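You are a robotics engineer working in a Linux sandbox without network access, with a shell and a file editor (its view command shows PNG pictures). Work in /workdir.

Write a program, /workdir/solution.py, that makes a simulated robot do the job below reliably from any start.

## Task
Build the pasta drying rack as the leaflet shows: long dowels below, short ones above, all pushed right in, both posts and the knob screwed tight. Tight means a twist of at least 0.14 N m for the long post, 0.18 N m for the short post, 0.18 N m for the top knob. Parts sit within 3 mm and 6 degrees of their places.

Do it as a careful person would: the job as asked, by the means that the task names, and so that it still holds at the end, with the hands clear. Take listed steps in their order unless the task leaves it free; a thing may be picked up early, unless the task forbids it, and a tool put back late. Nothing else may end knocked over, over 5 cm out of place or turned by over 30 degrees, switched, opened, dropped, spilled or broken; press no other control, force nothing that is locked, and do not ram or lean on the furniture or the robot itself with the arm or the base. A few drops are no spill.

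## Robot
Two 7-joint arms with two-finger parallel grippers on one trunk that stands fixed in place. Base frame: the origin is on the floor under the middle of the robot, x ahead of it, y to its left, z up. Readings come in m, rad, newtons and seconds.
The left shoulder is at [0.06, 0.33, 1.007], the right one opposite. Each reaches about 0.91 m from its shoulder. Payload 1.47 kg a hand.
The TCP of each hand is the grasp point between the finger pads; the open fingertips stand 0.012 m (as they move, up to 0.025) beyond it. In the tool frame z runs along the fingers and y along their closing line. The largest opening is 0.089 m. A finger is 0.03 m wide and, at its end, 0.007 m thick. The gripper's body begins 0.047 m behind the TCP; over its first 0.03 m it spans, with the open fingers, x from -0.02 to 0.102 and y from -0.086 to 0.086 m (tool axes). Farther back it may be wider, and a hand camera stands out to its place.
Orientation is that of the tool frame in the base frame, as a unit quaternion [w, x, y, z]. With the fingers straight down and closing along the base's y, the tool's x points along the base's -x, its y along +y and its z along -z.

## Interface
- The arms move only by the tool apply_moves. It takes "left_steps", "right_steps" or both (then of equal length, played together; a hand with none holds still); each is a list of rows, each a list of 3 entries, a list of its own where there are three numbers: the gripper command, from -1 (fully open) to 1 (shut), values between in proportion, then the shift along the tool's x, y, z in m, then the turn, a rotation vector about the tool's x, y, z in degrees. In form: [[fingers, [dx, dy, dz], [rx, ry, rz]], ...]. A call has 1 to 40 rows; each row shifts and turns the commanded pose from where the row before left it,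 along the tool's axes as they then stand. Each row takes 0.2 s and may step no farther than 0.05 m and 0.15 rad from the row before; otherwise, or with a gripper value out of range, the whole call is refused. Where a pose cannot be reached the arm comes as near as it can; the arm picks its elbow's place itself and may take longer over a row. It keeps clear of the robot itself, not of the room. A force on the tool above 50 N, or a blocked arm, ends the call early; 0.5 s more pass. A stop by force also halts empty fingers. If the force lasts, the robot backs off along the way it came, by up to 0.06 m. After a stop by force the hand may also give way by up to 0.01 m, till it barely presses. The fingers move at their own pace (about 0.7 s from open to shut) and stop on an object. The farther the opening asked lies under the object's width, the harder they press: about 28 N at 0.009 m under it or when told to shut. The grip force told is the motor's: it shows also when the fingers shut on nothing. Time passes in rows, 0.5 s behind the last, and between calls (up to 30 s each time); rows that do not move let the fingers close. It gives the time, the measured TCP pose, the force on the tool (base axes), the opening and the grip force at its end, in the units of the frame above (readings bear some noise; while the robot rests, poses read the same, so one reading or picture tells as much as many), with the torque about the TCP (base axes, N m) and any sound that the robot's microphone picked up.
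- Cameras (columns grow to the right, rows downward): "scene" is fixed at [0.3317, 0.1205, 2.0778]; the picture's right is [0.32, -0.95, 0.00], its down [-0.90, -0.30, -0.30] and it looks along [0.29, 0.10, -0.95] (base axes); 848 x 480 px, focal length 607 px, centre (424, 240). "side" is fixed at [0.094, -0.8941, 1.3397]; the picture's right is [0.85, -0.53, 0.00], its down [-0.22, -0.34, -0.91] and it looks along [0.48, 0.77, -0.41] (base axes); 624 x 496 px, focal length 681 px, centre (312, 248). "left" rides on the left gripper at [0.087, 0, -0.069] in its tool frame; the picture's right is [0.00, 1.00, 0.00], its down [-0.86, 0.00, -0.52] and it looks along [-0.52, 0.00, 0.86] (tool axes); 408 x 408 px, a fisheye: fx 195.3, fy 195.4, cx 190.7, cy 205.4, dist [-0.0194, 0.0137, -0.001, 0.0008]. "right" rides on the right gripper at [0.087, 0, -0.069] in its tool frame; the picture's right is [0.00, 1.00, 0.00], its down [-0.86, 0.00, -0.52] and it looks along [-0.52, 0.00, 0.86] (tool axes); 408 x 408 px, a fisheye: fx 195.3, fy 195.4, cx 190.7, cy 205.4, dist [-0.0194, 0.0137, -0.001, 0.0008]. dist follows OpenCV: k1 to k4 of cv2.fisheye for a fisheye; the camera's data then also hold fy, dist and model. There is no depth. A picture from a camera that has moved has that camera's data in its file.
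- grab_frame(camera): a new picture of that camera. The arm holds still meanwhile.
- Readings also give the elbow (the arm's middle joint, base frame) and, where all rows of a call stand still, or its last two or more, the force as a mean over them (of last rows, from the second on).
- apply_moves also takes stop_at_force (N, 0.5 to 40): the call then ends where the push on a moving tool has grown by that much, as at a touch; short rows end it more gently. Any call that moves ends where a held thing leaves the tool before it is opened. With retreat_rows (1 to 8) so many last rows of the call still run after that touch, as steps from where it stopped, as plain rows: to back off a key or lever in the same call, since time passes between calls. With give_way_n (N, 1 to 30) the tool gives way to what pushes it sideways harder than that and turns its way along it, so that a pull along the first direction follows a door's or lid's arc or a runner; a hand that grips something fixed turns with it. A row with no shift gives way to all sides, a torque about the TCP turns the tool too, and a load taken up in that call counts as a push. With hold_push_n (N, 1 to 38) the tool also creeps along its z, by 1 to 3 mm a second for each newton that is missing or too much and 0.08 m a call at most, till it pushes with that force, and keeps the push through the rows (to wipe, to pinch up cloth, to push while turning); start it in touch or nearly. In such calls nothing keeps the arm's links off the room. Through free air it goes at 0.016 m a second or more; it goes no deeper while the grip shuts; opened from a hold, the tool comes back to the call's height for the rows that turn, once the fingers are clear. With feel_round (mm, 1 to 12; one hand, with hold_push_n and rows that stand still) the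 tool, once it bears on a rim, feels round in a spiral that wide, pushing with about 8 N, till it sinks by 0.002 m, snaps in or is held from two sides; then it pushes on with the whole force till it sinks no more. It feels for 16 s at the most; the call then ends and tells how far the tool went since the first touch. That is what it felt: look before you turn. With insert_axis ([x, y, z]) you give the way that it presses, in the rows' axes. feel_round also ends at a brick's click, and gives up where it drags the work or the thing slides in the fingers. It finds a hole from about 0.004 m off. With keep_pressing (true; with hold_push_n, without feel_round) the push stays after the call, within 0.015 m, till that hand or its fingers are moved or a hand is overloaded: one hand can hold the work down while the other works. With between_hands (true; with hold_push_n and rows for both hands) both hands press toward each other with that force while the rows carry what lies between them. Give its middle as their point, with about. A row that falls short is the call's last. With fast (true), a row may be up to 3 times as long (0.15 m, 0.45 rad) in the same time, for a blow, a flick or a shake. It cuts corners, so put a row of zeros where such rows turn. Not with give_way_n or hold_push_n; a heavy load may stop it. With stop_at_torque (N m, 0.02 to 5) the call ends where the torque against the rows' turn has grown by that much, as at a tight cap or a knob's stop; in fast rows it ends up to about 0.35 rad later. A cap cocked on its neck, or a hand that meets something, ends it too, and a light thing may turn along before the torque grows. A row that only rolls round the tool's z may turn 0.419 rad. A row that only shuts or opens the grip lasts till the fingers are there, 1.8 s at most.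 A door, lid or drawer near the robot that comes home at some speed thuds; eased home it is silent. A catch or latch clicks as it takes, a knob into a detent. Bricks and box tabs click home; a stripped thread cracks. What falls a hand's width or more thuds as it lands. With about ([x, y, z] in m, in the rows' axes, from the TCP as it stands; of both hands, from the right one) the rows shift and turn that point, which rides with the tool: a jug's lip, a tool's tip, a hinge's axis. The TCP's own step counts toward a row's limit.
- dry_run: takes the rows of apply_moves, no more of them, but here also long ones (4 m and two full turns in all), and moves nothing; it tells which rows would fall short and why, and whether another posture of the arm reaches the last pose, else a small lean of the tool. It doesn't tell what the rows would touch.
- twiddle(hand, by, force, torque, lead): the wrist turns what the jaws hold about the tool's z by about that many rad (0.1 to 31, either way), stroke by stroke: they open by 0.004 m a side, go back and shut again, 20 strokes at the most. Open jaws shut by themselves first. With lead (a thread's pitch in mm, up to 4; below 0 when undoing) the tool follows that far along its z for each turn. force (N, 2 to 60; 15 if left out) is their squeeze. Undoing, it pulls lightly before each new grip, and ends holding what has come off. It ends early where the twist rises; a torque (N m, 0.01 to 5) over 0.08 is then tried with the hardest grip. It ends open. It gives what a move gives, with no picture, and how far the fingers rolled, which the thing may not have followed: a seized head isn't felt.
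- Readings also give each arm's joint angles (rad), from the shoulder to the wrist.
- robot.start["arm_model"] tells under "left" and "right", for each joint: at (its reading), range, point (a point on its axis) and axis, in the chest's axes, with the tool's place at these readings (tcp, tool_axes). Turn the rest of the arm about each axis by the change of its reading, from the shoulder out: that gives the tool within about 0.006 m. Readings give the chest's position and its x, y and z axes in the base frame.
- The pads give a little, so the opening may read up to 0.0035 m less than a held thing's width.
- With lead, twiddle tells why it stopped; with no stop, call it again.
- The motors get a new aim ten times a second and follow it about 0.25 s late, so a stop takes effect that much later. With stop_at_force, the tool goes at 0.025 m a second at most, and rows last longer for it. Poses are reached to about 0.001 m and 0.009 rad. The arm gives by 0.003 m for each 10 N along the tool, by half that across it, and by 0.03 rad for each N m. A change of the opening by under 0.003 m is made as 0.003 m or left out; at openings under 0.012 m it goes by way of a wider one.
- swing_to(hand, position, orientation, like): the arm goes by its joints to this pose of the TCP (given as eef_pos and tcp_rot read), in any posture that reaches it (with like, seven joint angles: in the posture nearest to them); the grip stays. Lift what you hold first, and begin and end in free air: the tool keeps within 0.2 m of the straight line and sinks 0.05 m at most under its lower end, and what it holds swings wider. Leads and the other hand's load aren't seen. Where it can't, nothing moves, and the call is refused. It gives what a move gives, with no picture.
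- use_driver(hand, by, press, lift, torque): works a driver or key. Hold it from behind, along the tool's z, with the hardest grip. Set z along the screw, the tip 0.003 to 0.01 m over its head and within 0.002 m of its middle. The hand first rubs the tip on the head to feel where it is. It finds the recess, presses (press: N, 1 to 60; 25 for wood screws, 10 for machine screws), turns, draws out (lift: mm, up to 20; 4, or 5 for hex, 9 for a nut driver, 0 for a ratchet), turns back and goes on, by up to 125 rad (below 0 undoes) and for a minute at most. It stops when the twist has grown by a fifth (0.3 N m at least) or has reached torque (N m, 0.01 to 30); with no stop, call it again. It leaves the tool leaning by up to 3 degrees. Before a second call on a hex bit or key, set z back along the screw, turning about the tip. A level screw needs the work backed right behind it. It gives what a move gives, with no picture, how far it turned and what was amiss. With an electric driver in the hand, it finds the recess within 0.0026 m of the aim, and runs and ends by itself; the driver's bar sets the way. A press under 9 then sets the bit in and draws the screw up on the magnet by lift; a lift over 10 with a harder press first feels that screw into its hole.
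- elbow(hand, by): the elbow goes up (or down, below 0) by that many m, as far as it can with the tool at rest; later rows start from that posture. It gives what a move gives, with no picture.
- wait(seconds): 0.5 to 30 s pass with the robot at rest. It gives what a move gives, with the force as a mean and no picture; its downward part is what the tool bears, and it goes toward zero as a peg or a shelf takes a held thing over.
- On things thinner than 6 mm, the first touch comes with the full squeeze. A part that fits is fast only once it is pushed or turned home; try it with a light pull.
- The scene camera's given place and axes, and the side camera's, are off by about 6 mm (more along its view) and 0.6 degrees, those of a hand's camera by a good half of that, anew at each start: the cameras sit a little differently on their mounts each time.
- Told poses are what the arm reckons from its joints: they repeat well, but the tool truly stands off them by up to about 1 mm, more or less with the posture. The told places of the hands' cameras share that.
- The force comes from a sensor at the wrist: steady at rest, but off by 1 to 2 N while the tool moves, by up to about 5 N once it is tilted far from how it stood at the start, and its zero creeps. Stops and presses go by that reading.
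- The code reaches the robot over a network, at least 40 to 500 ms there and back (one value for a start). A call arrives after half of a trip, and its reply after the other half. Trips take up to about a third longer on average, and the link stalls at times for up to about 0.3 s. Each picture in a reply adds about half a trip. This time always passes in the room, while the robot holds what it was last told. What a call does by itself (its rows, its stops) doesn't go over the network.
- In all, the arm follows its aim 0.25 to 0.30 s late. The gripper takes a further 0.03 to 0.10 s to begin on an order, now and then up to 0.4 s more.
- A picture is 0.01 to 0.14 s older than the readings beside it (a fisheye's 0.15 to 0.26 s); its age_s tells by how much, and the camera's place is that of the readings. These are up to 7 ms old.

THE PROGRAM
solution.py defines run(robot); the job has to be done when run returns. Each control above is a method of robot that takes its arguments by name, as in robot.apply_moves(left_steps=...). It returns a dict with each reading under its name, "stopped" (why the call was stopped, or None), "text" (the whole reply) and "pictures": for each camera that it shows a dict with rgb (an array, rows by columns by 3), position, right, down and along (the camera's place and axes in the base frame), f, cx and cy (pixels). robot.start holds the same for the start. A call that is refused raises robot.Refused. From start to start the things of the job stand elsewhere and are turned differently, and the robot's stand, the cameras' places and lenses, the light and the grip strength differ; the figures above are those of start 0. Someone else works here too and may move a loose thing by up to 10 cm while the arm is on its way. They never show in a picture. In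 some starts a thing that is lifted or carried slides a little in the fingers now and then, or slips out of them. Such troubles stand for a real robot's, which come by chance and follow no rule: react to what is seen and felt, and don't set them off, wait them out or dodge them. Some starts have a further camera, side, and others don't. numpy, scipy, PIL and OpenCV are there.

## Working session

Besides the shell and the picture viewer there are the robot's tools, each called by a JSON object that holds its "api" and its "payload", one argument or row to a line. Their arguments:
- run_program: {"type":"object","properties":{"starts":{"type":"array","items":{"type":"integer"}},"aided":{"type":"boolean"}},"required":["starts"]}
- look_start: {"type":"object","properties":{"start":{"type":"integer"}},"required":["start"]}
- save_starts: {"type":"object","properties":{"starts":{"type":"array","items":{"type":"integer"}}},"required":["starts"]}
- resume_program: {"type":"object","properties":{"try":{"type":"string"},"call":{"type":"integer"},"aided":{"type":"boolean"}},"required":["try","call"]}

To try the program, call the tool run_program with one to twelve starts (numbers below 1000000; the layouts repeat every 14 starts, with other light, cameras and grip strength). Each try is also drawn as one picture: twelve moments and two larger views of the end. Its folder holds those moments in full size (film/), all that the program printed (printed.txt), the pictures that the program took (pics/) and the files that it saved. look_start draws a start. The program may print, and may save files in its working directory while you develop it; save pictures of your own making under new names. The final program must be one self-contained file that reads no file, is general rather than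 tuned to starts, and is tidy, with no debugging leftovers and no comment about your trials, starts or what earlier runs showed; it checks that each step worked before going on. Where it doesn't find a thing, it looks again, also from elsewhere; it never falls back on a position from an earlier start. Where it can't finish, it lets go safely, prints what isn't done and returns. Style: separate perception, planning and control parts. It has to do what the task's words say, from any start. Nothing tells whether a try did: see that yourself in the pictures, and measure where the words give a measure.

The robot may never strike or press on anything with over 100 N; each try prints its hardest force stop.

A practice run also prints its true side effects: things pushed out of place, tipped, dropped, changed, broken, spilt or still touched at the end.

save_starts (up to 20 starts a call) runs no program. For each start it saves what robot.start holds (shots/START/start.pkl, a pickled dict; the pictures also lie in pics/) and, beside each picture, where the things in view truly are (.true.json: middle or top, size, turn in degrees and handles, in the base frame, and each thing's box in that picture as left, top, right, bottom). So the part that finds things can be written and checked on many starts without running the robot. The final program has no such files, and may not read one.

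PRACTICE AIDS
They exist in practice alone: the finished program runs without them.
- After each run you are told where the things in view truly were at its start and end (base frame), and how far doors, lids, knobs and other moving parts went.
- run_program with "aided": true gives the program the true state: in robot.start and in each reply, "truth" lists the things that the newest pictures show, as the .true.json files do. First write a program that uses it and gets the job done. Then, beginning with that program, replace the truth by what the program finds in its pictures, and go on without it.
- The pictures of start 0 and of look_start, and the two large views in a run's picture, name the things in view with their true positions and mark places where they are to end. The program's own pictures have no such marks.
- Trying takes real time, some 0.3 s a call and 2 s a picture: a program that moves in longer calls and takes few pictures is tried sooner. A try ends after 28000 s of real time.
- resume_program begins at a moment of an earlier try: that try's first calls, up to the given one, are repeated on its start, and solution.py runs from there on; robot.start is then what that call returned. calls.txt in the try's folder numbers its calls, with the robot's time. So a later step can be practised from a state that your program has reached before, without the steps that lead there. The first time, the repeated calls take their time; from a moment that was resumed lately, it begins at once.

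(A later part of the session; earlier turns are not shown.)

```bash
cd /workdir; wc -l dev/src/*; cat dev/src/00_head.py dev/src/10_parts.py
```

```text
   52 dev/src/00_head.py
  189 dev/src/10_parts.py
  407 dev/src/20_percep.py
  122 dev/src/30_plan.py
  181 dev/src/40_control.py
  543 dev/src/50_job.py
 1494 total
"""Builds the pasta drying rack.

The foot is drawn within reach of both arms. Each tier is then a post screwed onto the stack, a hub slid onto
the post and four dowels pushed into the hub while the other hand holds it. The knob closes the stack.
"""
import copy

import cv2
import numpy as np
from scipy.linalg import block_diag
from scipy.spatial.transform import Rotation

UP = np.array([0.0, 0.0, 1.0])


class Trouble(Exception):
    """A step did not work."""


def unit(vectors):
    return vectors / (np.linalg.norm(vectors, axis=-1, keepdims=True) + 1e-12)


def turn(axis, degrees):
    return Rotation.from_euler(axis, degrees, degrees=True).as_matrix()


def rotation_vector(matrix):
    return Rotation.from_matrix(matrix).as_rotvec()


def rotation_matrix(vector):
    return cv2.Rodrigues(np.asarray(vector, float))[0]


def bearing(degrees):
    """The level unit vector that points at this angle from the base's x axis."""
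    return np.array([np.cos(np.radians(degrees)), np.sin(np.radians(degrees)), 0.0])


def angle_of(vector):
    return float(np.degrees(np.arctan2(vector[1], vector[0])))


def wrap(degrees, period=360.0):
    return (degrees + period / 2) % period - period / 2


def at_height(point, z):
    return np.array([point[0], point[1], z])


# ---------------------------------------------------------------- the parts (m)

class Kind:
    """A turned part. Its profile lists (height, radius) round the convex piece by which it is seen."""

    def __init__(self, name, wood, profile, top, grip, opening,
                 shaded=-1.0, in_tray=0.005, rests=0.0, turns=0, torque=0.0):
        self.name, self.wood = name, wood
        self.profile = np.array(profile, float)
        self.radius = self.profile[:, 1].max()
        self.length = np.ptp(self.profile[:, 0])
        self.middle = (self.profile[0, 0] + self.profile[-1, 0]) / 2
        self.lies = self.profile[0, 0] < 0
        self.top = top              # its far end, with tenon and stud, from its origin
        self.grip = grip            # where the pads take it, from its origin
        self.opening = opening      # of the fingers that go round it
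        self.shaded = shaded        # below this height its outline is lost in its own shadow
        self.in_tray = in_tray      # its origin over the table, as it is laid out
        self.rests = rests          # how far it stands over its seat before it is screwed down
        self.turns = turns          # how many turns that takes
        self.torque = torque        # the twist that makes it tight (N m)


def rod(low, high, radius, bevel):
    return [(low, 0), (low, radius - bevel), (low + bevel, radius),
            (high - bevel, radius), (high, radius - bevel), (high, 0)]


FOOT = Kind('foot', 'dark', [(0, 0), (0, 0.081), (0.004, 0.0852), (0.0113, 0.0852), (0.013, 0.083), (0.022, 0.025),
                             (0.022, 0)], top=0.034, grip=0.028, opening=0.025, shaded=0.01, in_tray=0.0)
HUB = Kind('hub', 'dark', rod(0, 0.026, 0.029, 0.002), top=0.026, grip=0.013, opening=0.072)
LONG_POST = Kind('long post', 'light', rod(0, 0.105, 0.014, 0.0003), top=0.143, grip=0.0735, opening=0.06,
                 rests=0.004, turns=3, torque=0.14)
SHORT_POST = Kind('short post', 'light', rod(0, 0.062, 0.014, 0.0003), top=0.1, grip=0.035, opening=0.06,
                  rests=0.004, turns=3, torque=0.18)
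KNOB = Kind('top knob', 'light', [(0.016, 0), (0.016, 0.014), (0.019, 0.0167), (0.0305, 0.0167), (0.034, 0.012),
                                  (0.036, 0.004), (0.036, 0)], top=0.036, grip=0.024, opening=0.06,
            shaded=0.02, rests=0.007, turns=6, torque=0.18)
LONG_DOWEL = Kind('long dowel', 'light', rod(-0.0775, 0.0775, 0.005, 0.001), top=0.0775, grip=0.0, opening=0.028,
                  in_tray=0.021)
SHORT_DOWEL = Kind('short dowel', 'light', rod(-0.0575, 0.0575, 0.005, 0.001), top=0.0575, grip=0.0, opening=0.028,
                   in_tray=0.021)
KIT = {FOOT: 1, HUB: 2, LONG_POST: 1, SHORT_POST: 1, KNOB: 1, LONG_DOWEL: 4, SHORT_DOWEL: 4}

TABLE_GUESS = 0.74      # the hand cameras measure the true height
TOUCH_HEIGHT = 0.0502   # of the TCP over the table, when the pitched fingers touch the foot beside its stud
HOLE_RADIUS = 0.0053
HOLE_DEPTH = 0.0195
FIT_LENGTH = 0.012      # the inner stretch of a hole, in which a dowel sits tight
STAGGER = 45.0          # degrees between the dowels of the two tiers

PAD = np.array([-0.006, 0.0, 0.0145])           # the middle of the shut pads, in the tool frame
FINGERTIP = np.array([0.0, 0.0, 0.0235])        # the middle of their ends


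def gripper_boxes(opening):
    """The gripper as boxes in the tool frame, each given by a grid of points: the body, then the fingers."""
    half = opening / 2
    boxes = [((-0.04, 0.034), (-0.055, 0.055), (-0.13, -0.05))]
    for side in (-1, 1):
        boxes += [((-0.015, 0.015), (side * half, side * (half + 0.009)), (-0.02, 0.026 - 1.6 * opening ** 2)),
                  ((-0.017, 0.017), (side * (half + 0.004), side * (half + 0.022)), (-0.047, -0.004)),
                  ((-0.017, 0.017), (side * (half + 0.004), side * (half + 0.045)), (-0.06, -0.03))]
    return [np.stack(np.meshgrid(*(np.linspace(*span, 4) for span in box)), -1).reshape(-1, 3) for box in boxes]


class Thing:
    """A part at a place, with the direction of its axis."""

    def __init__(self, kind, place, axis=UP):
        self.kind, self.place, self.axis = kind, np.array(place, float), np.array(axis, float)
        self.support = 0.0      # the share of its outline that the last pictures bore out

    def copy(self):
        return Thing(self.kind, self.place, self.axis)

    def into(self, place, axes):
        """The same thing, given in the frame of a pose."""
        return Thing(self.kind, (self.place - place) @ axes, self.axis @ axes)

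    def out_of(self, place, axes):
        return Thing(self.kind, place + axes @ self.place, axes @ self.axis)

    @property
    def centre(self):
        return self.place + self.axis * self.kind.middle

    @property
    def lying(self):
        return abs(self.axis[2]) < 0.7

    def distance(self, points):
        """How far points lie from the cylinder that holds the whole part."""
        offset = points - self.place
        along = offset @ self.axis
        across = np.linalg.norm(offset - along[..., None] * self.axis, axis=-1)
        beyond = np.maximum(along - self.kind.top, min(self.kind.profile[0, 0], 0) - along)
        return np.hypot(np.maximum(beyond, 0), np.maximum(across - self.kind.radius, 0))

    def outline(self, eye, spacing=0.005):
        """Points on the silhouette as seen from the eye, and the outward directions across it."""
        heights, radii = self.kind.profile.T
        rise, spread = np.diff(heights), np.diff(radii)
        length = np.hypot(rise, spread)
        face_up, face_out = -spread / length, rise / length
        height = (eye - self.place) @ self.axis
        toward = eye - self.place - height * self.axis + 1e-6
        distance = np.linalg.norm(toward)
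        toward /= distance
        aside = np.cross(self.axis, toward)

        count = int(np.clip(2 * np.pi * self.kind.radius / spacing * 2, 16, 64))
        round_ = (np.arange(count) + 0.5) * 2 * np.pi / count
        facing = (face_up * (height - heights[:-1]) - face_out * radii[:-1])[:, None] \
            + (face_out * distance)[:, None] * np.cos(round_) > 0
        face, step = np.nonzero(facing[:-1] != facing[1:])
        h, r, angle = heights[face + 1], radii[face + 1], round_[step]
        up, out = face_up[face] + face_up[face + 1], face_out[face] + face_out[face + 1]
        on_ring = np.ones(len(h), bool)
        for i in np.nonzero((rise > 0.01) & (np.abs(spread) < 1e-6) & (radii[:-1] < distance))[0]:
            along = np.linspace(heights[i], heights[i + 1], int(rise[i] / spacing / 1.5) + 3)[1:-1]
            for side in (-1, 1):
                ones = np.ones(len(along))
                h, r = np.r_[h, along], np.r_[r, ones * radii[i]]
                angle = np.r_[angle, ones * side * np.arccos(radii[i] / distance)]
                up, out, on_ring = np.r_[up, 0 * ones], np.r_[out, ones], np.r_[on_ring, ones < 0]

        radial = np.outer(np.cos(angle), toward) + np.outer(np.sin(angle), aside)
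        points = self.place + np.outer(h, self.axis) + r[:, None] * radial
        tangents = np.where(on_ring[:, None], np.cross(self.axis, radial), self.axis)
        across = unit(np.cross(tangents, points - eye))
        outward = np.outer(up, self.axis) + out[:, None] * radial
        return points, across * np.sign(np.sum(across * outward, axis=1))[:, None]


class Tier:
    """A hub on the rack, the directions of its dowels, and the side (1 is left) from which they go in."""

    def __init__(self, dowel, side, height):
        self.dowel, self.side, self.height = dowel, side, height
        self.spokes = []
        self.home = HUB.radius - HOLE_DEPTH + dowel.length / 2    # from the axis to the middle of a dowel

    def turn(self, degrees):
        self.spokes = [angle + degrees for angle in self.spokes]


class Rack:
    """What has been built so far. It stands loose, so its place is measured anew at every step."""

    def __init__(self, foot):
        self.place = foot.place.copy()
        self.stack = [(FOOT, 0.0)]      # each part's kind, and the height of its origin over the table
        self.tiers = []

    def at(self, z):
        return at_height(self.place, z)

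    @property
    def parts(self):
        return [Thing(kind, self.place + UP * height) for kind, height in self.stack]

    @property
    def things(self):
        return self.parts + [self.spoke(tier, angle) for tier in self.tiers for angle in tier.spokes]

    @property
    def top(self):
        return max(part.place[2] + part.kind.top for part in self.parts)

    def rest_for(self, kind):
        """The height at which a new part comes to rest, before it is screwed down."""
        last = self.parts[-1]
        return last.place[2] + last.kind.length + kind.rests

    def add(self, kind):
        self.stack.append((kind, self.rest_for(kind) - self.place[2]))

    def screwed_down(self):
        kind, height = self.stack.pop()
        self.stack.append((kind, height - kind.rests))

    def hub(self, tier):
        return Thing(HUB, self.at(tier.height - HUB.middle))

    def spoke(self, tier, angle):
        return Thing(tier.dowel, self.at(tier.height) + bearing(angle) * tier.home, bearing(angle))
```

```bash
cd /workdir; cat dev/src/20_percep.py
```

```text
# ---------------------------------------------------------------- perception

def ramp(values, low, high):
    return np.clip((values - low) / (high - low), 0, 1).astype(np.float32)


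class View:
    """A picture, its camera, and maps of where it shows light and dark wood."""

    def __init__(self, picture, mount, grippers=()):
        """The mount is the camera's shift and turn off its told pose, in its own axes."""
        self.mount = mount
        self.told_place = np.array(picture['position'], float)
        self.told_axes = Rotation.from_matrix(
            np.array([picture['right'], picture['down'], picture['along']], float).T).as_matrix()
        self.focal = np.array([picture['f'], picture.get('fy', picture['f'])], float)
        self.centre = np.array([picture['cx'], picture['cy']], float)
        self.fisheye = np.array(picture['dist'], float) if picture.get('model') == 'fisheye' else None
        self.rgb = cv2.GaussianBlur(np.asarray(picture['rgb'], np.float32), (0, 0), 0.6)
        self.classify()
        self.free = np.full(self.rgb.shape[:2], 2, np.float32)    # how far each pixel's line of sight is free
        if self.fisheye is not None:
            rows, columns = np.indices(self.free.shape)
            self.free[np.hypot(columns - self.centre[0], rows - self.centre[1]) > 1.02 * self.focal[0]] = 0
        for place, axes, opening in grippers:
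            for box in gripper_boxes(opening):
                self.hide(place + box @ axes.T)

    def classify(self):
        red, green, blue = np.log(self.rgb + 6).transpose(2, 0, 1)
        self.green = (green - red > 0.04) & (green - blue > 0.04) & (green > np.log(50))
        cast = np.median((red - blue)[self.green]) if self.green.mean() > 0.03 else 0.0
        warmth = red - blue - cast
        wood = ramp(warmth, 0.15, 0.33) * ramp(red - green - cast / 2, 0.0, 0.1)
        yellowness = (green - blue - cast / 2) / np.maximum(warmth, 0.15)
        light = ramp(cv2.GaussianBlur(yellowness, (0, 0), 0.7), 0.46, 0.58)
        self.wood = {'light': wood * light, 'dark': wood * (1 - light)}

    def hide(self, points, only_behind=True):
        """Blanks what lies behind a convex body with these points, or all that lies in line with it."""
        points = points[unit(points - self.place) @ self.axes[:, 2] > 0.25]
        if len(points) > 3:
            hull = cv2.convexHull(np.round(self.project(points)).astype(np.int32))
            covered = cv2.dilate(cv2.fillConvexPoly(np.zeros_like(self.free), hull, 1), np.ones((5, 5))) > 0
            distance = np.linalg.norm(points.mean(axis=0) - self.place) if only_behind else 0
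            self.free = np.where(covered, np.minimum(self.free, distance), self.free).astype(np.float32)

    def without(self, things):
        """The same view, with these things blanked."""
        view = copy.copy(self)
        for thing in things:
            view.hide(thing.outline(self.place)[0], only_behind=False)
        return view

    def clear(self, pixels, points):
        """Whether points that show at these pixels are in clear view."""
        return self.sample(self.free, pixels) > np.linalg.norm(points - self.place, axis=-1)

    @property
    def place(self):
        return self.told_place + self.told_axes @ self.mount[:3]

    @property
    def axes(self):
        return self.told_axes @ rotation_matrix(self.mount[3:])

    def bend(self, angle):
        return angle * (1 + sum(k * angle ** (2 * i + 2) for i, k in enumerate(self.fisheye)))

    def project(self, points):
        local = (points - self.place) @ self.axes
        flat, depth = local[..., :2], local[..., 2:]
        if self.fisheye is None:
            return self.centre + self.focal * flat / depth
        off = np.linalg.norm(flat, axis=-1, keepdims=True) + 1e-12
        return self.centre + self.focal * flat / off * self.bend(np.arctan2(off, depth))

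    def rays(self, pixels):
        flat = (np.asarray(pixels, float) - self.centre) / self.focal
        off = np.linalg.norm(flat, axis=-1, keepdims=True) + 1e-12
        if self.fisheye is None:
            angle = np.arctan(off)
        else:
            angle = off
            for _ in range(5):
                angle = angle + off - self.bend(angle)
        return np.concatenate([flat / off * np.sin(angle), np.cos(angle)], -1) @ self.axes.T

    def on_level(self, pixels, z):
        rays = self.rays(pixels)
        return self.place + rays * (z - self.place[2]) / np.minimum(rays[..., 2:], -0.05)

    @staticmethod
    def sample(image, pixels):
        grid = np.asarray(pixels, np.float32)
        flat = grid.reshape(-1, grid.shape[-2], 2)
        values = cv2.remap(image, flat, None, cv2.INTER_LINEAR, borderMode=cv2.BORDER_CONSTANT)
        return values.reshape(grid.shape[:-1] + image.shape[2:])

    def edges(self, thing, reach):
        """Follows a thing's outline. Gives its points that are in clear view, the outward directions,
        how far out (as an angle) the wood's edge lies from each, and whether there is one."""
        points, across = thing.outline(self.place)
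        pixels = self.project(points)
        outward = self.project(points + 1e-4 * across) - pixels
        per_pixel = 1e-4 / np.linalg.norm(outward, axis=1) / np.linalg.norm(points - self.place, axis=1)
        steps = np.arange(-reach - 3, reach + 3.1, 0.5)
        lines = pixels[:, None] + steps[:, None] * unit(outward)[:, None]
        clear = self.clear(lines, points[:, None])
        colour, wood = self.sample(self.rgb, lines), self.sample(self.wood[thing.kind.wood], lines)
        change = np.linalg.norm(colour[:, 8:-4] - colour[:, 4:-8], axis=2)
        leaves = np.maximum(wood[:, 1:-11], wood[:, 3:-9]) - np.minimum(wood[:, 9:-3], wood[:, 11:-1])
        score = np.sqrt(change) * leaves * clear[:, 3:-9] * clear[:, 9:-3]
        peak = (change[:, 1:-1] >= change[:, :-2]) & (change[:, 1:-1] > change[:, 2:])
        best = np.argmax(score[:, 1:-1] * peak, axis=1) + 1
        row = np.arange(len(points))
        before, here, after = (change[row, best + i] for i in (-1, 0, 1))
        offset = steps[6 + best] + 0.25 * np.clip((before - after) / np.minimum(before - 2 * here + after, -1e-3), -2, 2)
        found = peak[row, best - 1] & (leaves[row, best] > 0.3) & (score[row, best] > 1.2)
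        seen = clear[:, len(steps) // 2 - 3:len(steps) // 2 + 4].all(axis=1)
        seen &= (points - thing.place) @ thing.axis > thing.kind.shaded
        return points[seen], across[seen], (offset * per_pixel)[seen], found[seen]

    def search(self, kind, level, allowed, lying):
        """Things of a kind with their centres on a level that suit the wood in the picture, the best first.
        allowed tells for an array of places which of them count."""
        wood, block = self.wood[kind.wood], 16 if self.fisheye is None else 24
        soft = cv2.GaussianBlur(wood, (0, 0), 0.7)
        filled = cv2.dilate(wood, np.ones((1, 1) if kind.wood == 'light' else (15, 15), np.uint8))
        pixels = np.argwhere((filled > 0.6) | (self.free < 1))[:, ::-1]
        pixels = pixels[(pixels.sum(axis=1) % 2 == 0)]
        pixels = pixels[allowed(self.on_level(pixels, level))]
        cells = pixels[:, 0] // block * 1000 + pixels[:, 1] // block
        hits = []
        for cell in np.unique(cells):
            group = pixels[cells == cell]
            middle = group.mean(axis=0)
            centre = self.on_level(middle, level)
            for axis in [bearing(a) for a in range(0, 180, 4)] if lying else [UP]:
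                points, across = Thing(kind, centre - axis * kind.middle, axis).outline(self.place, 0.008)
                inner, outer = (group[:, None] + self.project(points + across * gap) - middle for gap in (-0.004, 0.004))
                clear = self.clear(inner, points) & self.clear(outer, points)
                contrast = clear * (self.sample(soft, inner) - self.sample(soft, outer))
                scores = contrast.sum(axis=1) / np.maximum(clear.sum(axis=1), 0.6 * len(points))
                hits.append((scores.max(), group[np.argmax(scores)], axis))
        things = []
        for score, pixel, axis in sorted(hits, key=lambda hit: -hit[0]):
            thing = Thing(kind, self.on_level(pixel, level) - axis * kind.middle, axis)
            if score > 0.3 and len(things) < 10 and all(separation(thing, other) > kind.radius + 0.005 for other in things):
                things.append(thing)
        return things

    def contrast(self, thing, shifts):
        """For each shift of a thing: how much more wood lies just inside its outline than just outside,
        summed over the points in clear view, and the number of these points."""
        points, across = thing.outline(self.place, 0.008)
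        inner, outer = (self.project(points + across * gap + shifts[:, None]) for gap in (-0.002, 0.002))
        clear = self.clear(inner, points) & self.clear(outer, points)
        wood = self.wood[thing.kind.wood]
        return np.array([(clear * (self.sample(wood, inner) - self.sample(wood, outer))).sum(axis=1), clear.sum(axis=1)])

    def stud(self, guess):
        """The bright end of a stud within a few millimetres of the guess, or None."""
        steps = np.linspace(-0.004, 0.004, 21)
        places = guess + np.stack(np.meshgrid(steps, steps, [-0.0015]), -1).reshape(-1, 1, 3)
        rim = np.array([bearing(angle_of(self.place - guess) + angle) for angle in range(60, 301, 20)])
        inner, outer = (self.sample(self.rgb[..., 2], self.project(places + rim * r)) for r in (0.0028, 0.0056))
        contrast = np.sqrt(np.maximum(inner - outer, 0) / (inner + 6)).mean(axis=1) ** 2
        return places[contrast > 0.85 * contrast.max(), 0].mean(axis=0) if contrast.max() > 0.35 else None

    def hole(self, hub):
        """The direction of the hub's hole that faces the camera, or None if there is no dark spot."""
        angles = angle_of(self.place - hub.place) + np.arange(-52, 52.1, 0.5)
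        ring = np.exp(2j * np.pi * np.arange(16) / 16)
        spots = np.r_[ring * 0.002, ring * (HOLE_RADIUS - 0.001), ring * (HOLE_RADIUS + 0.0015)]
        round_ = np.radians(angles)[:, None] + np.arcsin(spots.real / HUB.radius)
        brightness = np.log(self.rgb.mean(axis=2) + 6)
        darkness = []
        for rise in np.linspace(-0.003, 0.003, 7):
            wall = [np.cos(round_) * HUB.radius, np.sin(round_) * HUB.radius, spots.imag + rise + 0 * round_]
            pixels = self.project(hub.centre + np.stack(wall, -1))
            values = self.sample(brightness, pixels)
            around = np.minimum(values[:, 32:], np.median(values[:, 32:], axis=1, keepdims=True))
            in_view = self.clear(pixels, hub.centre)[:, :16].mean(axis=1) > 0.6
            darkness.append((around.mean(axis=1) - values[:, :32].mean(axis=1)) * in_view)
        darkness = np.max(darkness, axis=0)
        return float(angles[darkness > 0.9 * darkness.max()].mean()) if darkness.max() > 0.2 else None

    def spokes(self, centre, length, angles):
        """By how many degrees the dowels round a centre are turned against the angles, or None if they don't show."""
        turns = np.arange(-35, 35.1, 0.5)
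        out = np.array([[bearing(angle + each) for angle in angles] for each in turns])[:, :, None]
        middles = centre + out * np.linspace(0.04, length, 24)[:, None]
        aside = unit(np.cross(out, middles - self.place))
        contrast = sum(weight * self.sample(self.wood['light'], self.project(middles + gap * aside))
                       for gap, weight in ((-0.003, 0.5), (0.003, 0.5), (-0.0075, -0.5), (0.0075, -0.5)))
        clear = self.clear(self.project(middles), middles)
        score = (contrast * clear).sum(axis=(1, 2)) / np.maximum(clear.sum(axis=(1, 2)), 10 * len(angles))
        best = (score > 0.8 * score.max()) & (np.abs(turns - turns[np.argmax(score)]) < 5)
        return float(turns[best].mean()) if score.max() > 0.35 else None


def separation(thing, other):
    """How far a thing's centre lies from the nearest point on the other's axis."""
    offset = thing.centre - other.centre
    along = np.clip(offset @ other.axis, -other.kind.length / 2, other.kind.length / 2)
    return np.linalg.norm(offset - along * other.axis)


def doubt(shifts, turns=(0, 0, 0), heading=0.0):
    """How far a thing may be off: along the heading, across it and upward (m), and about these (rad)."""
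    frame = turn('z', heading)
    return block_diag(frame * shifts, frame * turns)


def on_its_level(thing):
    return doubt((0.02, 0.02, 0.0005), (0, 0, 0.1 * thing.lying))


def fit(things, views, doubts, reach=6, mount=None, rise=0.0):
    """Moves the things till their outlines lie on the edges in the views.

    Each outline may also swell by a fraction of a pixel. If the mount of the views is given, it is corrected
    too. All things may be off in height together by about rise; how far they have risen is returned.
    """
    shared = 7 * len(things)
    spread = block_diag(*[block_diag(each, 0.4) for each in doubts],
                        np.diag([0.004] * 3 + [0.006] * 3) * (mount is not None), rise)
    moved = np.zeros(shared + 7)
    for reach in (reach, reach, max(reach // 2, 3), 3, 2, 2):
        rows, gaps, owners, seen = [], [], [], np.zeros(len(things))
        for view in views:
            eye, axes, focal = view.place, view.axes, view.focal[0]
            for i, thing in enumerate(things):
                points, across, offsets, found = view.edges(thing, reach)
                seen[i] += len(points)
                points, across = points[found], across[found]
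                distance = np.linalg.norm(points - eye, axis=1, keepdims=True)
                row = np.zeros((len(points), shared + 7))
                row[:, 7 * i:7 * i + 3] = across / distance
                row[:, 7 * i + 3:7 * i + 6] = np.cross(points - thing.centre, across) / distance
                row[:, 7 * i + 6] = 1 / focal
                row[:, shared:shared + 3] = -across @ axes / distance
                row[:, shared + 3:shared + 6] = np.cross(across, (points - eye) / distance) @ axes
                row[:, -1:] = across[:, 2:] / distance
                rows.append(row * focal)
                gaps.append(offsets[found] * focal - (spread @ moved)[7 * i + 6])
                owners.append(np.full(len(points), i))
        rows, gaps, owners = np.concatenate(rows) @ spread, np.concatenate(gaps), np.concatenate(owners)
        step = np.zeros_like(moved)
        for width in (reach / 2, reach / 3, 0.8, 0.6):
            weights = 1 / (1 + ((gaps - rows @ step) / width) ** 2) ** 2
            step = np.linalg.solve(rows.T @ (rows * weights[:, None]) + np.eye(len(step)),
                                   rows.T @ (weights * gaps) - moved)
        close = np.abs(gaps - rows @ step) < 1.0
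        moved += step
        step = spread @ step
        for i, thing in enumerate(things):
            centre = thing.centre + step[7 * i:7 * i + 3] + UP * step[-1]
            thing.axis = rotation_matrix(step[7 * i + 3:7 * i + 6]) @ thing.axis
            thing.place = centre - thing.axis * thing.kind.middle
            thing.support = close[owners == i].sum() / max(seen[i], 10 * len(views))
        if mount is not None:
            mount += step[shared:-1]
    return (spread @ moved)[-1]


def bottomed(way, force):
    """Whether a push ended on something hard: over its last stretch, the force rose well above all before."""
    return force[-1] > max(force[way < way[-1] - 0.0015].max(initial=0) + 2, 15)


class Eyes:
    """Finds and measures parts in pictures. It moves nothing."""

    def __init__(self, body):
        self.body = body
        self.mounts = {camera: np.zeros(6) for camera in ('scene', 'left', 'right')}
        self.table = TABLE_GUESS
        self.table_edge = None
        self.sweeps = {}

    def look(self, camera):
        picture = self.body.picture(camera)
        hands = self.body.hands.values() if camera in self.body.hands else []
        return View(picture, self.mounts[camera], [(*hand.pose, hand.width) for hand in hands])

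    def find_table(self, view):
        green = cv2.morphologyEx(view.green.astype(np.uint8), cv2.MORPH_OPEN, np.ones((3, 3), np.uint8))
        count, labels, sizes, _ = cv2.connectedComponentsWithStats(green)
        if count < 2:
            raise Trouble('the table is not in view')
        pixels = np.argwhere(labels == 1 + np.argmax(sizes[1:, cv2.CC_STAT_AREA]))[:, ::-1]
        corners = view.on_level(pixels, self.table)[:, :2].astype(np.float32)
        self.table_edge = cv2.approxPolyDP(cv2.convexHull(corners, clockwise=False), 0.004, True)[:, 0]

    def within_reach(self, places):
        """Which of the places lie on the table and near enough to a shoulder."""
        flat = places[..., :2]
        good = np.any([np.linalg.norm(flat - hand.chain.shoulder[:2], axis=-1) < 0.9
                       for hand in self.body.hands.values()], axis=0)
        for corner, following in zip(self.table_edge, np.roll(self.table_edge, -1, axis=0)):
            along = unit(following - corner)
            good &= (flat - corner) @ [-along[1], along[0]] > 0.015
        return good

    def as_laid_out(self, view, kind):
        """What may be parts of a kind, as they are laid out in their trays."""
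        level = self.table + kind.in_tray + kind.middle
        return view.search(kind, level, self.within_reach, kind.lies)

    def locate(self, view, guess, radius):
        """The part of the guessed kind that is nearest to the guess, or None."""
        def near(places):
            return (np.linalg.norm(places - guess.centre, axis=-1) < radius) & self.within_reach(places)

        found = view.search(guess.kind, guess.centre[2], near, guess.lying)[:5]
        for thing in found:
            if thing.axis @ guess.axis < 0:
                thing.place, thing.axis = thing.centre + thing.axis * thing.kind.middle, -thing.axis
            fit([thing], [view], [on_its_level(thing)])
        best = max([thing.support for thing in found], default=0)
        found = [thing for thing in found if thing.support > max(0.5, best - 0.2)]
        return min(found, key=lambda thing: np.linalg.norm(thing.centre - guess.centre), default=None)

    def track(self, view, guess, radius=0.13):
        """Like locate, for a part that most likely is still where it was."""
        thing = guess.copy()
        fit([thing], [view], [on_its_level(thing)])
        return thing if thing.support > 0.7 else self.locate(view, guess, radius)

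    def calibrate(self, camera, views, guesses):
        """Measures how a hand camera sits and how high the table is, from several views of standing parts."""
        parts = []
        for guess in guesses:
            best = max(views, key=lambda view: view.edges(guess, 2)[0].shape[0] / len(guess.outline(view.place)[0])
                       - 4 * np.linalg.norm(view.place - guess.centre))
            part = self.locate(best, guess, 0.12 if guess.kind is FOOT else 0.045)
            if part is not None:
                parts.append(part)
        rise = 0.0
        for reach in (9, 4):
            if len(parts) < 2:
                raise Trouble(f'the {camera} camera sees too few parts')
            rise += fit(parts, views, [doubt((0.02, 0.02, 0.0002))] * len(parts), reach, self.mounts[camera], 0.03)
            parts = [part for part in parts if part.support > 0.55]
        self.sweeps[camera] = (views, parts)
        return parts, self.table + rise

    def set_table(self, height):
        """Takes a height of the table that was felt, and measures the hand cameras' mounts again with it."""
        self.table = height
        for camera, (views, parts) in self.sweeps.items():
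            for part in parts:
                part.place[2] = height + part.kind.in_tray
            fit(parts, views, [doubt((0.02, 0.02, 0.0003))] * len(parts), 4, self.mounts[camera])
        self.sweeps = {}

    def work_spot(self, view, foot):
        """The place for the rack: near the robot, midway between the things to both sides of the foot."""
        x = np.linspace(WORK_X - 0.04, WORK_X + 0.08, 13)
        y = foot.place[1] + np.arange(-0.25, 0.25, 0.005)
        places = np.stack([*np.meshgrid(x, y), np.full((len(y), len(x)), self.table)], -1)
        free = (view.sample(view.green.astype(np.float32), view.project(places)) > 0.5) | (foot.distance(places) < 0.012)
        room = [np.abs(y[free.mean(axis=1) < 0.6] - each).min(initial=0.13) for each in y]
        return np.array([WORK_X, y[np.argmax(np.minimum(room, 0.13) - 0.2 * np.abs(y - foot.place[1]))], self.table])

    def rack_place(self, view, rack, by_stud=False):
        """Measures where the rack stands: by its uppermost part, or by its foot where that doesn't show."""
        view = view.without(hand.load for hand in self.body.hands.values() if hand.held)
        part = rack.parts[-1]
        fit([part], [view], [doubt((0.003, 0.003, 0.0003))])
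        if part.support < 0.6:
            foot = self.track(view, rack.parts[0])
            if foot is None:
                raise Trouble('the rack is not where it was')
            part.place[:2] = foot.place[:2]
            fit([part], [view], [doubt((0.001, 0.001, 0.0003))], reach=4)
            part = part if part.support > 0.5 else foot
        stud = view.stud(at_height(part.place, rack.top)) if by_stud else None
        return at_height(part.place if stud is None else stud, rack.place[2])

    @staticmethod
    def measure_load(views, hand):
        """Measures how the part in the hand sits. Between the pads it can slide, and turn about their closing line."""
        closing = hand.pose[1][:, 1]
        heading = angle_of(np.cross(UP, closing))
        known = hand.load
        pad = hand.place + hand.pose[1] @ PAD
        along, across = np.meshgrid(np.arange(-0.036, 0.037, 0.003), np.arange(-0.012, 0.013, 0.003))
        guesses = []
        for tilt in np.radians(np.arange(-24, 25, 3)):
            swivel = rotation_matrix(closing * tilt)
            guess = Thing(known.kind, pad + swivel @ (known.place - pad), swivel @ known.axis)
            shifts = along.reshape(-1, 1) * guess.axis + across.reshape(-1, 1) * np.cross(closing, guess.axis)
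            contrast, count = sum(view.contrast(guess, shifts) for view in views)
            scores = contrast / np.maximum(count, 0.7 * count.max() + 1)
            guess.place += shifts[np.argmax(scores)]
            guesses.append((scores.max(), guess))
        slid = [guess for _, guess in sorted(guesses, key=lambda each: -each[0])[:3]]
        for guess in slid:
            fit([guess], views, [doubt((0.004, 0.0005, 0.004), (0, 0.05, 0), heading)])
        slid = max(slid, key=lambda guess: guess.support)
        fit([known], views, [doubt((0.002, 0.0005, 0.0005), (0, 0.003, 0.005 * known.lying), heading)])
        return slid if slid.support > known.support + 0.15 else known
```

```bash
cd /workdir; cat dev/src/30_plan.py dev/src/40_control.py
```

```text
# ---------------------------------------------------------------- planning

WORK_X = 0.595      # the rack is built this far ahead, where a hand can also point straight down at it
PITCH = 45.0
WRIST_RANGE = 155   # degrees to either side, for screwing


def tool_axes(heading, pitch=PITCH):
    """Tool axes with the fingers tipped by pitch from straight down toward the heading, camera uppermost."""
    return turn('z', heading) @ turn('y', -pitch) @ np.diag([1.0, -1.0, -1.0])


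def pose_at(point, heading, pitch=PITCH):
    """The pose that has the middle of the pads at a point."""
    axes = tool_axes(heading, pitch)
    return point - axes @ PAD, axes


def pitch_for(held):
    """The pitch at which a held dowel lies level, or any other held part stands upright."""
    x, _, z = held.axis
    return np.degrees(np.arctan2(z, x) if held.kind.lies else np.arctan2(x, -z))


def clearance(place, axes, opening, obstacles):
    """How near the gripper comes to the obstacles on its way straight down to a pose."""
    camera = np.array([[x, y, -0.07] for x in (0.06, 0.1) for y in (-0.03, 0.03)])
    points = place + np.concatenate(gripper_boxes(opening) + [camera]) @ axes.T
    points = points + np.arange(0, 0.2, 0.02)[:, None, None] * UP
    return min([obstacle.distance(points).min() for obstacle in obstacles], default=1.0)


def grasp_heading(chain, part, obstacles, bias=0.0):
    """The heading from which an arm takes a loose part best, or None if it cannot."""
    outward = angle_of(part.place - chain.shoulder)
    if part.lying:
        headings = [outward + wrap(angle_of(part.axis) - outward, 180)]
    else:
        headings = outward + np.arange(-45.0, 46.0, 15.0)
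    point = part.place + part.axis * part.kind.grip

    def merit(heading):
        room = clearance(*pose_at(point, heading), part.kind.opening, obstacles)
        return min(room, 0.03) - 1e-4 * abs(heading - outward - bias)

    for heading in sorted(headings, key=merit, reverse=True):
        if all(chain.posture(*pose_at(point + UP * rise, heading)) is not None for rise in (0, 0.14)):
            return heading
    return None


def survey_poses(hub, side):
    """Poses over a hub in its tray, from which a hand camera sees the parts from many sides."""
    over = np.array([WORK_X - 0.02, hub.place[1] - side * 0.05, hub.place[2] + 0.22])
    poses = [(over, tool_axes(heading, 0)) for heading in (-100, 100, 0)]
    for offset, heading in (((0.06, 0.07 * side, 0), -55 * side), ((0.04, -0.07 * side, 0), 15 * side),
                            ((0.14, 0, 0.02), -15 * side)):
        poses.append((over + offset, tool_axes(heading)))
    return poses


class Chain:
    """Kinematics of one arm, and routes for it in joint space."""
    REST = np.array([0.0, 0.3, 0.0, 1.6, 0.0, 0.6, 0.0])
    STIFF = np.array([0.6, 0.5, 0.8, 0.1, 0.7, 0.2, 0.15])
    LONGEST_LEG = 1.1

    def __init__(self, start, side):
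        model = start['arm_model'][side]
        axes, chest = np.array(start['chest axes']).T, np.array(start['chest position'])
        self.zero, self.limits = np.array(model['at']), np.array(model['range'])
        self.points = np.array(model['point']) @ axes.T + chest
        self.axes = np.array(model['axis']) @ axes.T
        self.axes /= np.linalg.norm(self.axes, axis=1)[:, None]
        self.tcp = axes @ np.array(model['tcp']) + chest
        self.tool = Rotation.from_matrix(axes @ np.array(model['tool_axes']).T).as_matrix()
        self.shoulder = self.points[1]

    def forward(self, joints):
        """The TCP, the tool axes, and a point and a direction of every joint."""
        frame, shift, points, axes = np.eye(3), np.zeros(3), [], []
        for point, axis, angle in zip(self.points, self.axes, joints - self.zero):
            points.append(frame @ point + shift)
            axes.append(frame @ axis)
            step = rotation_matrix(axis * angle)
            shift = shift + frame @ (point - step @ point)
            frame = frame @ step
        return frame @ self.tcp + shift, frame @ self.tool, np.array(points), np.array(axes)

    def solve(self, place, axes, seed, rest=None):
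        """Joints for a pose, leaning toward rest, and the distance by which they miss it."""
        joints = np.array(seed, float)
        rest = joints.copy() if rest is None else rest
        for left in range(70, 0, -1):
            tcp, tool, points, joint_axes = self.forward(joints)
            error = np.r_[place - tcp, 0.3 * rotation_vector(axes @ tool.T)]
            jacobian = np.vstack([np.cross(joint_axes, tcp - points).T, 0.3 * joint_axes.T])
            step = jacobian.T @ np.linalg.solve(jacobian @ jacobian.T + 1e-4 * np.eye(6), error)
            if left > 12:
                swivel = np.linalg.svd(jacobian)[2][-1]
                step += 0.4 * swivel * (swivel @ (self.STIFF * (rest - joints)))
            step *= min(1.0, 0.3 / (np.abs(step).max() + 1e-9))
            joints = np.clip(joints + step, self.limits[:, 0] + 0.03, self.limits[:, 1] - 0.03)
        return joints, float(np.linalg.norm(error))

    def posture(self, place, axes):
        """The usual posture for a pose, or None if the pose is out of reach."""
        joints, miss = self.solve(place, axes, self.REST, self.REST)
        return joints if miss < 0.001 else None

    def route(self, first, last, splits=4):
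        """Postures from first to last, in legs that are short and keep near the straight line."""
        begin, end = self.forward(first)[0], self.forward(last)[0]
        middle = (first + last) / 2
        place, axes = self.forward(middle)[:2]
        straight = np.linalg.norm(place - (begin + end) / 2) < 0.04 and place[2] > min(begin[2], end[2]) - 0.015
        if splits == 0 or (straight and np.abs(last - first).max() < self.LONGEST_LEG):
            return [last]
        middle = self.solve((begin + end) / 2, axes, middle)[0]
        return self.route(first, middle, splits - 1) + self.route(middle, last, splits - 1)


# ---------------------------------------------------------------- control

class Body:
    """The robot with its newest readings."""

    def __init__(self, robot):
        self.robot = robot
        self.readings = robot.start
        self.hands = {side: Hand(self, side) for side in ('left', 'right')}

    def call(self, control, **arguments):
        """Tells why the call ended early, if it did."""
        reply = getattr(self.robot, control)(**arguments)
        if 'left_eef_pos' in reply:
            self.readings = reply
        return reply['stopped'] or ('out of reach' if 'out of reach' in reply['text'] else None)

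    def picture(self, camera):
        """Pictures lag behind the readings, so the arms come to rest first."""
        self.call('wait', seconds=0.5)
        return self.robot.grab_frame(camera=camera)['pictures'][camera]

    def step_both(self, aims):
        """One row that takes both hands to their aims, given as {hand: (place, axes)}."""
        rows = {hand.side + '_steps': hand.rows_to(*aim, count=1) for hand, aim in aims.items()}
        stopped = self.call('apply_moves', **rows)
        for hand, aim in aims.items():
            hand.aim = hand.pose if stopped else aim
        return stopped


class Hand:
    """One arm with its gripper. It keeps track of the commanded pose, from which all rows start."""
    WIDEST = 0.089

    def __init__(self, body, side):
        self.body, self.side = body, side
        self.sign = 1 if side == 'left' else -1
        self.chain = Chain(body.robot.start, side)
        self.aim = self.pose
        self.held = None    # the loose part between the pads, in the tool frame
        self.fingers = 1.0 if self.reading('finger_force') > 5 else self.command_for(self.width)

    def reading(self, name):
        return np.array(self.body.readings[f'{self.side}_{name}'], float)

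    @property
    def pose(self):
        w, x, y, z = self.reading('tcp_rot')
        return self.reading('eef_pos'), Rotation.from_quat([x, y, z, w]).as_matrix()

    @property
    def place(self):
        return self.reading('eef_pos')

    @property
    def width(self):
        return float(self.reading('grip_width'))

    @property
    def joints(self):
        return self.reading('joint angles')

    @property
    def wrist(self):
        """The last joint's angle in degrees, counted in the sense in which a screw goes in."""
        return np.degrees(self.joints[6]) * np.sign(self.chain.axes[6] @ self.chain.tool[:, 2])

    @property
    def force(self):
        return self.reading('contact_force')

    @property
    def torque(self):
        return self.reading('ft_torque')

    @property
    def load(self):
        return self.held.out_of(*self.pose)

    def grips(self, width):
        return -0.004 < self.width - width < 0.002

    def command_for(self, opening):
        return float(np.clip(1 - 2 * opening / self.WIDEST, -1, 1))

    def rows_between(self, poses):
        rows = []
        for (place, axes), (next_place, next_axes) in zip(poses, poses[1:]):
            rows.append([self.fingers, (axes.T @ (next_place - place)).tolist(),
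                         np.degrees(rotation_vector(axes.T @ next_axes)).tolist()])
        return rows

    def line_to(self, place, axes, step=0.04, count=None):
        begin, begin_axes = self.aim
        vector = rotation_vector(begin_axes.T @ axes)
        count = count or int(max(np.linalg.norm(place - begin) / step, np.linalg.norm(vector) / 0.13)) + 1
        return [(begin + (place - begin) * t, begin_axes @ rotation_matrix(vector * t))
                for t in np.linspace(0, 1, count + 1)[1:]]

    def rows_to(self, place, axes, count):
        return self.rows_between([self.aim] + self.line_to(place, axes, count=count))

    def follow(self, poses, **options):
        """Goes through the poses, one row each. Tells why it was stopped, if it was."""
        for first in range(0, len(poses), 40):
            part = poses[first:first + 40]
            rows = self.rows_between([self.aim] + part)
            stopped = self.body.call('apply_moves', **{self.side + '_steps': rows}, **options)
            self.aim = self.pose if stopped else part[-1]
            if stopped:
                return stopped
        return None

    def move(self, place, axes=None, step=0.04, **options):
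        axes = self.aim[1] if axes is None else axes
        return self.follow(self.line_to(np.asarray(place, float), axes, step), **options)

    def shift(self, offset, **options):
        return self.move(self.aim[0] + offset, **options)

    def roll(self, degrees, sink=0.0, **options):
        """Turns about the tool's z, and sinks along it early in the turn."""
        (place, axes), count = self.aim, int(abs(degrees) / 20) + 1
        return self.follow([(place + axes[:, 2] * sink * min(1, 3 * i / count), axes @ turn('z', degrees * i / count))
                            for i in range(1, count + 1)], **options)

    def corrected(self, place, axes, gain=1.0):
        """The aim that makes up for the way in which the arm stands off the pose."""
        now, now_axes = self.pose
        lag = rotation_matrix(0.7 * gain * rotation_vector(axes @ now_axes.T))
        return self.aim[0] + gain * (place - now), lag @ self.aim[1]

    def settle(self, place, axes, point=PAD):
        """Goes to a pose in free air, so that a point that rides with the tool is as exact as the arm can have it."""
        self.move(place, axes)
        for _ in range(2):
            if np.linalg.norm(self.place - place + (self.pose[1] - axes) @ point) > 0.0005:
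                self.move(*self.corrected(place, axes, 0.8))
        if np.linalg.norm(self.place - place) > 0.003:
            raise Trouble(f'the {self.side} arm does not get to {np.round(place, 3)}')

    def rest(self, rows=1):
        self.follow([self.aim] * rows)

    def open(self, opening):
        self.fingers = self.command_for(opening)
        self.rest()

    def close(self):
        self.fingers = 1.0
        self.rest()
        return self.width

    def swing(self, joints, splits=2):
        """One leg of a route. If the robot refuses it, it goes in halves, and at last in a straight line."""
        aim = self.chain.forward(joints)[:2]
        x, y, z, w = Rotation.from_matrix(aim[1]).as_quat()
        try:
            stopped = self.body.call('swing_to', hand=self.side, position=aim[0].tolist(),
                                     orientation=[w, x, y, z], like=joints.tolist())
        except self.body.robot.Refused:
            if splits == 0:
                return self.move(*aim)
            return self.swing((self.joints + joints) / 2, splits - 1) or self.swing(joints, splits - 1)
        self.aim = self.pose if stopped else aim
        return stopped

    def travel(self, place, axes, opening=None):
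        """Goes by the joints to the usual posture for a pose."""
        posture = self.chain.posture(place, axes)
        if posture is None:
            raise Trouble(f'{np.round(place, 3)} is out of reach of the {self.side} arm')
        for joints in self.chain.route(self.joints, posture):
            stopped = self.swing(joints)
            if stopped and 'left the tool' not in stopped:
                raise Trouble(f'the {self.side} arm was stopped on its way: {stopped}')
        if opening is not None and abs(opening - self.width) > 0.003:
            self.open(opening)
```

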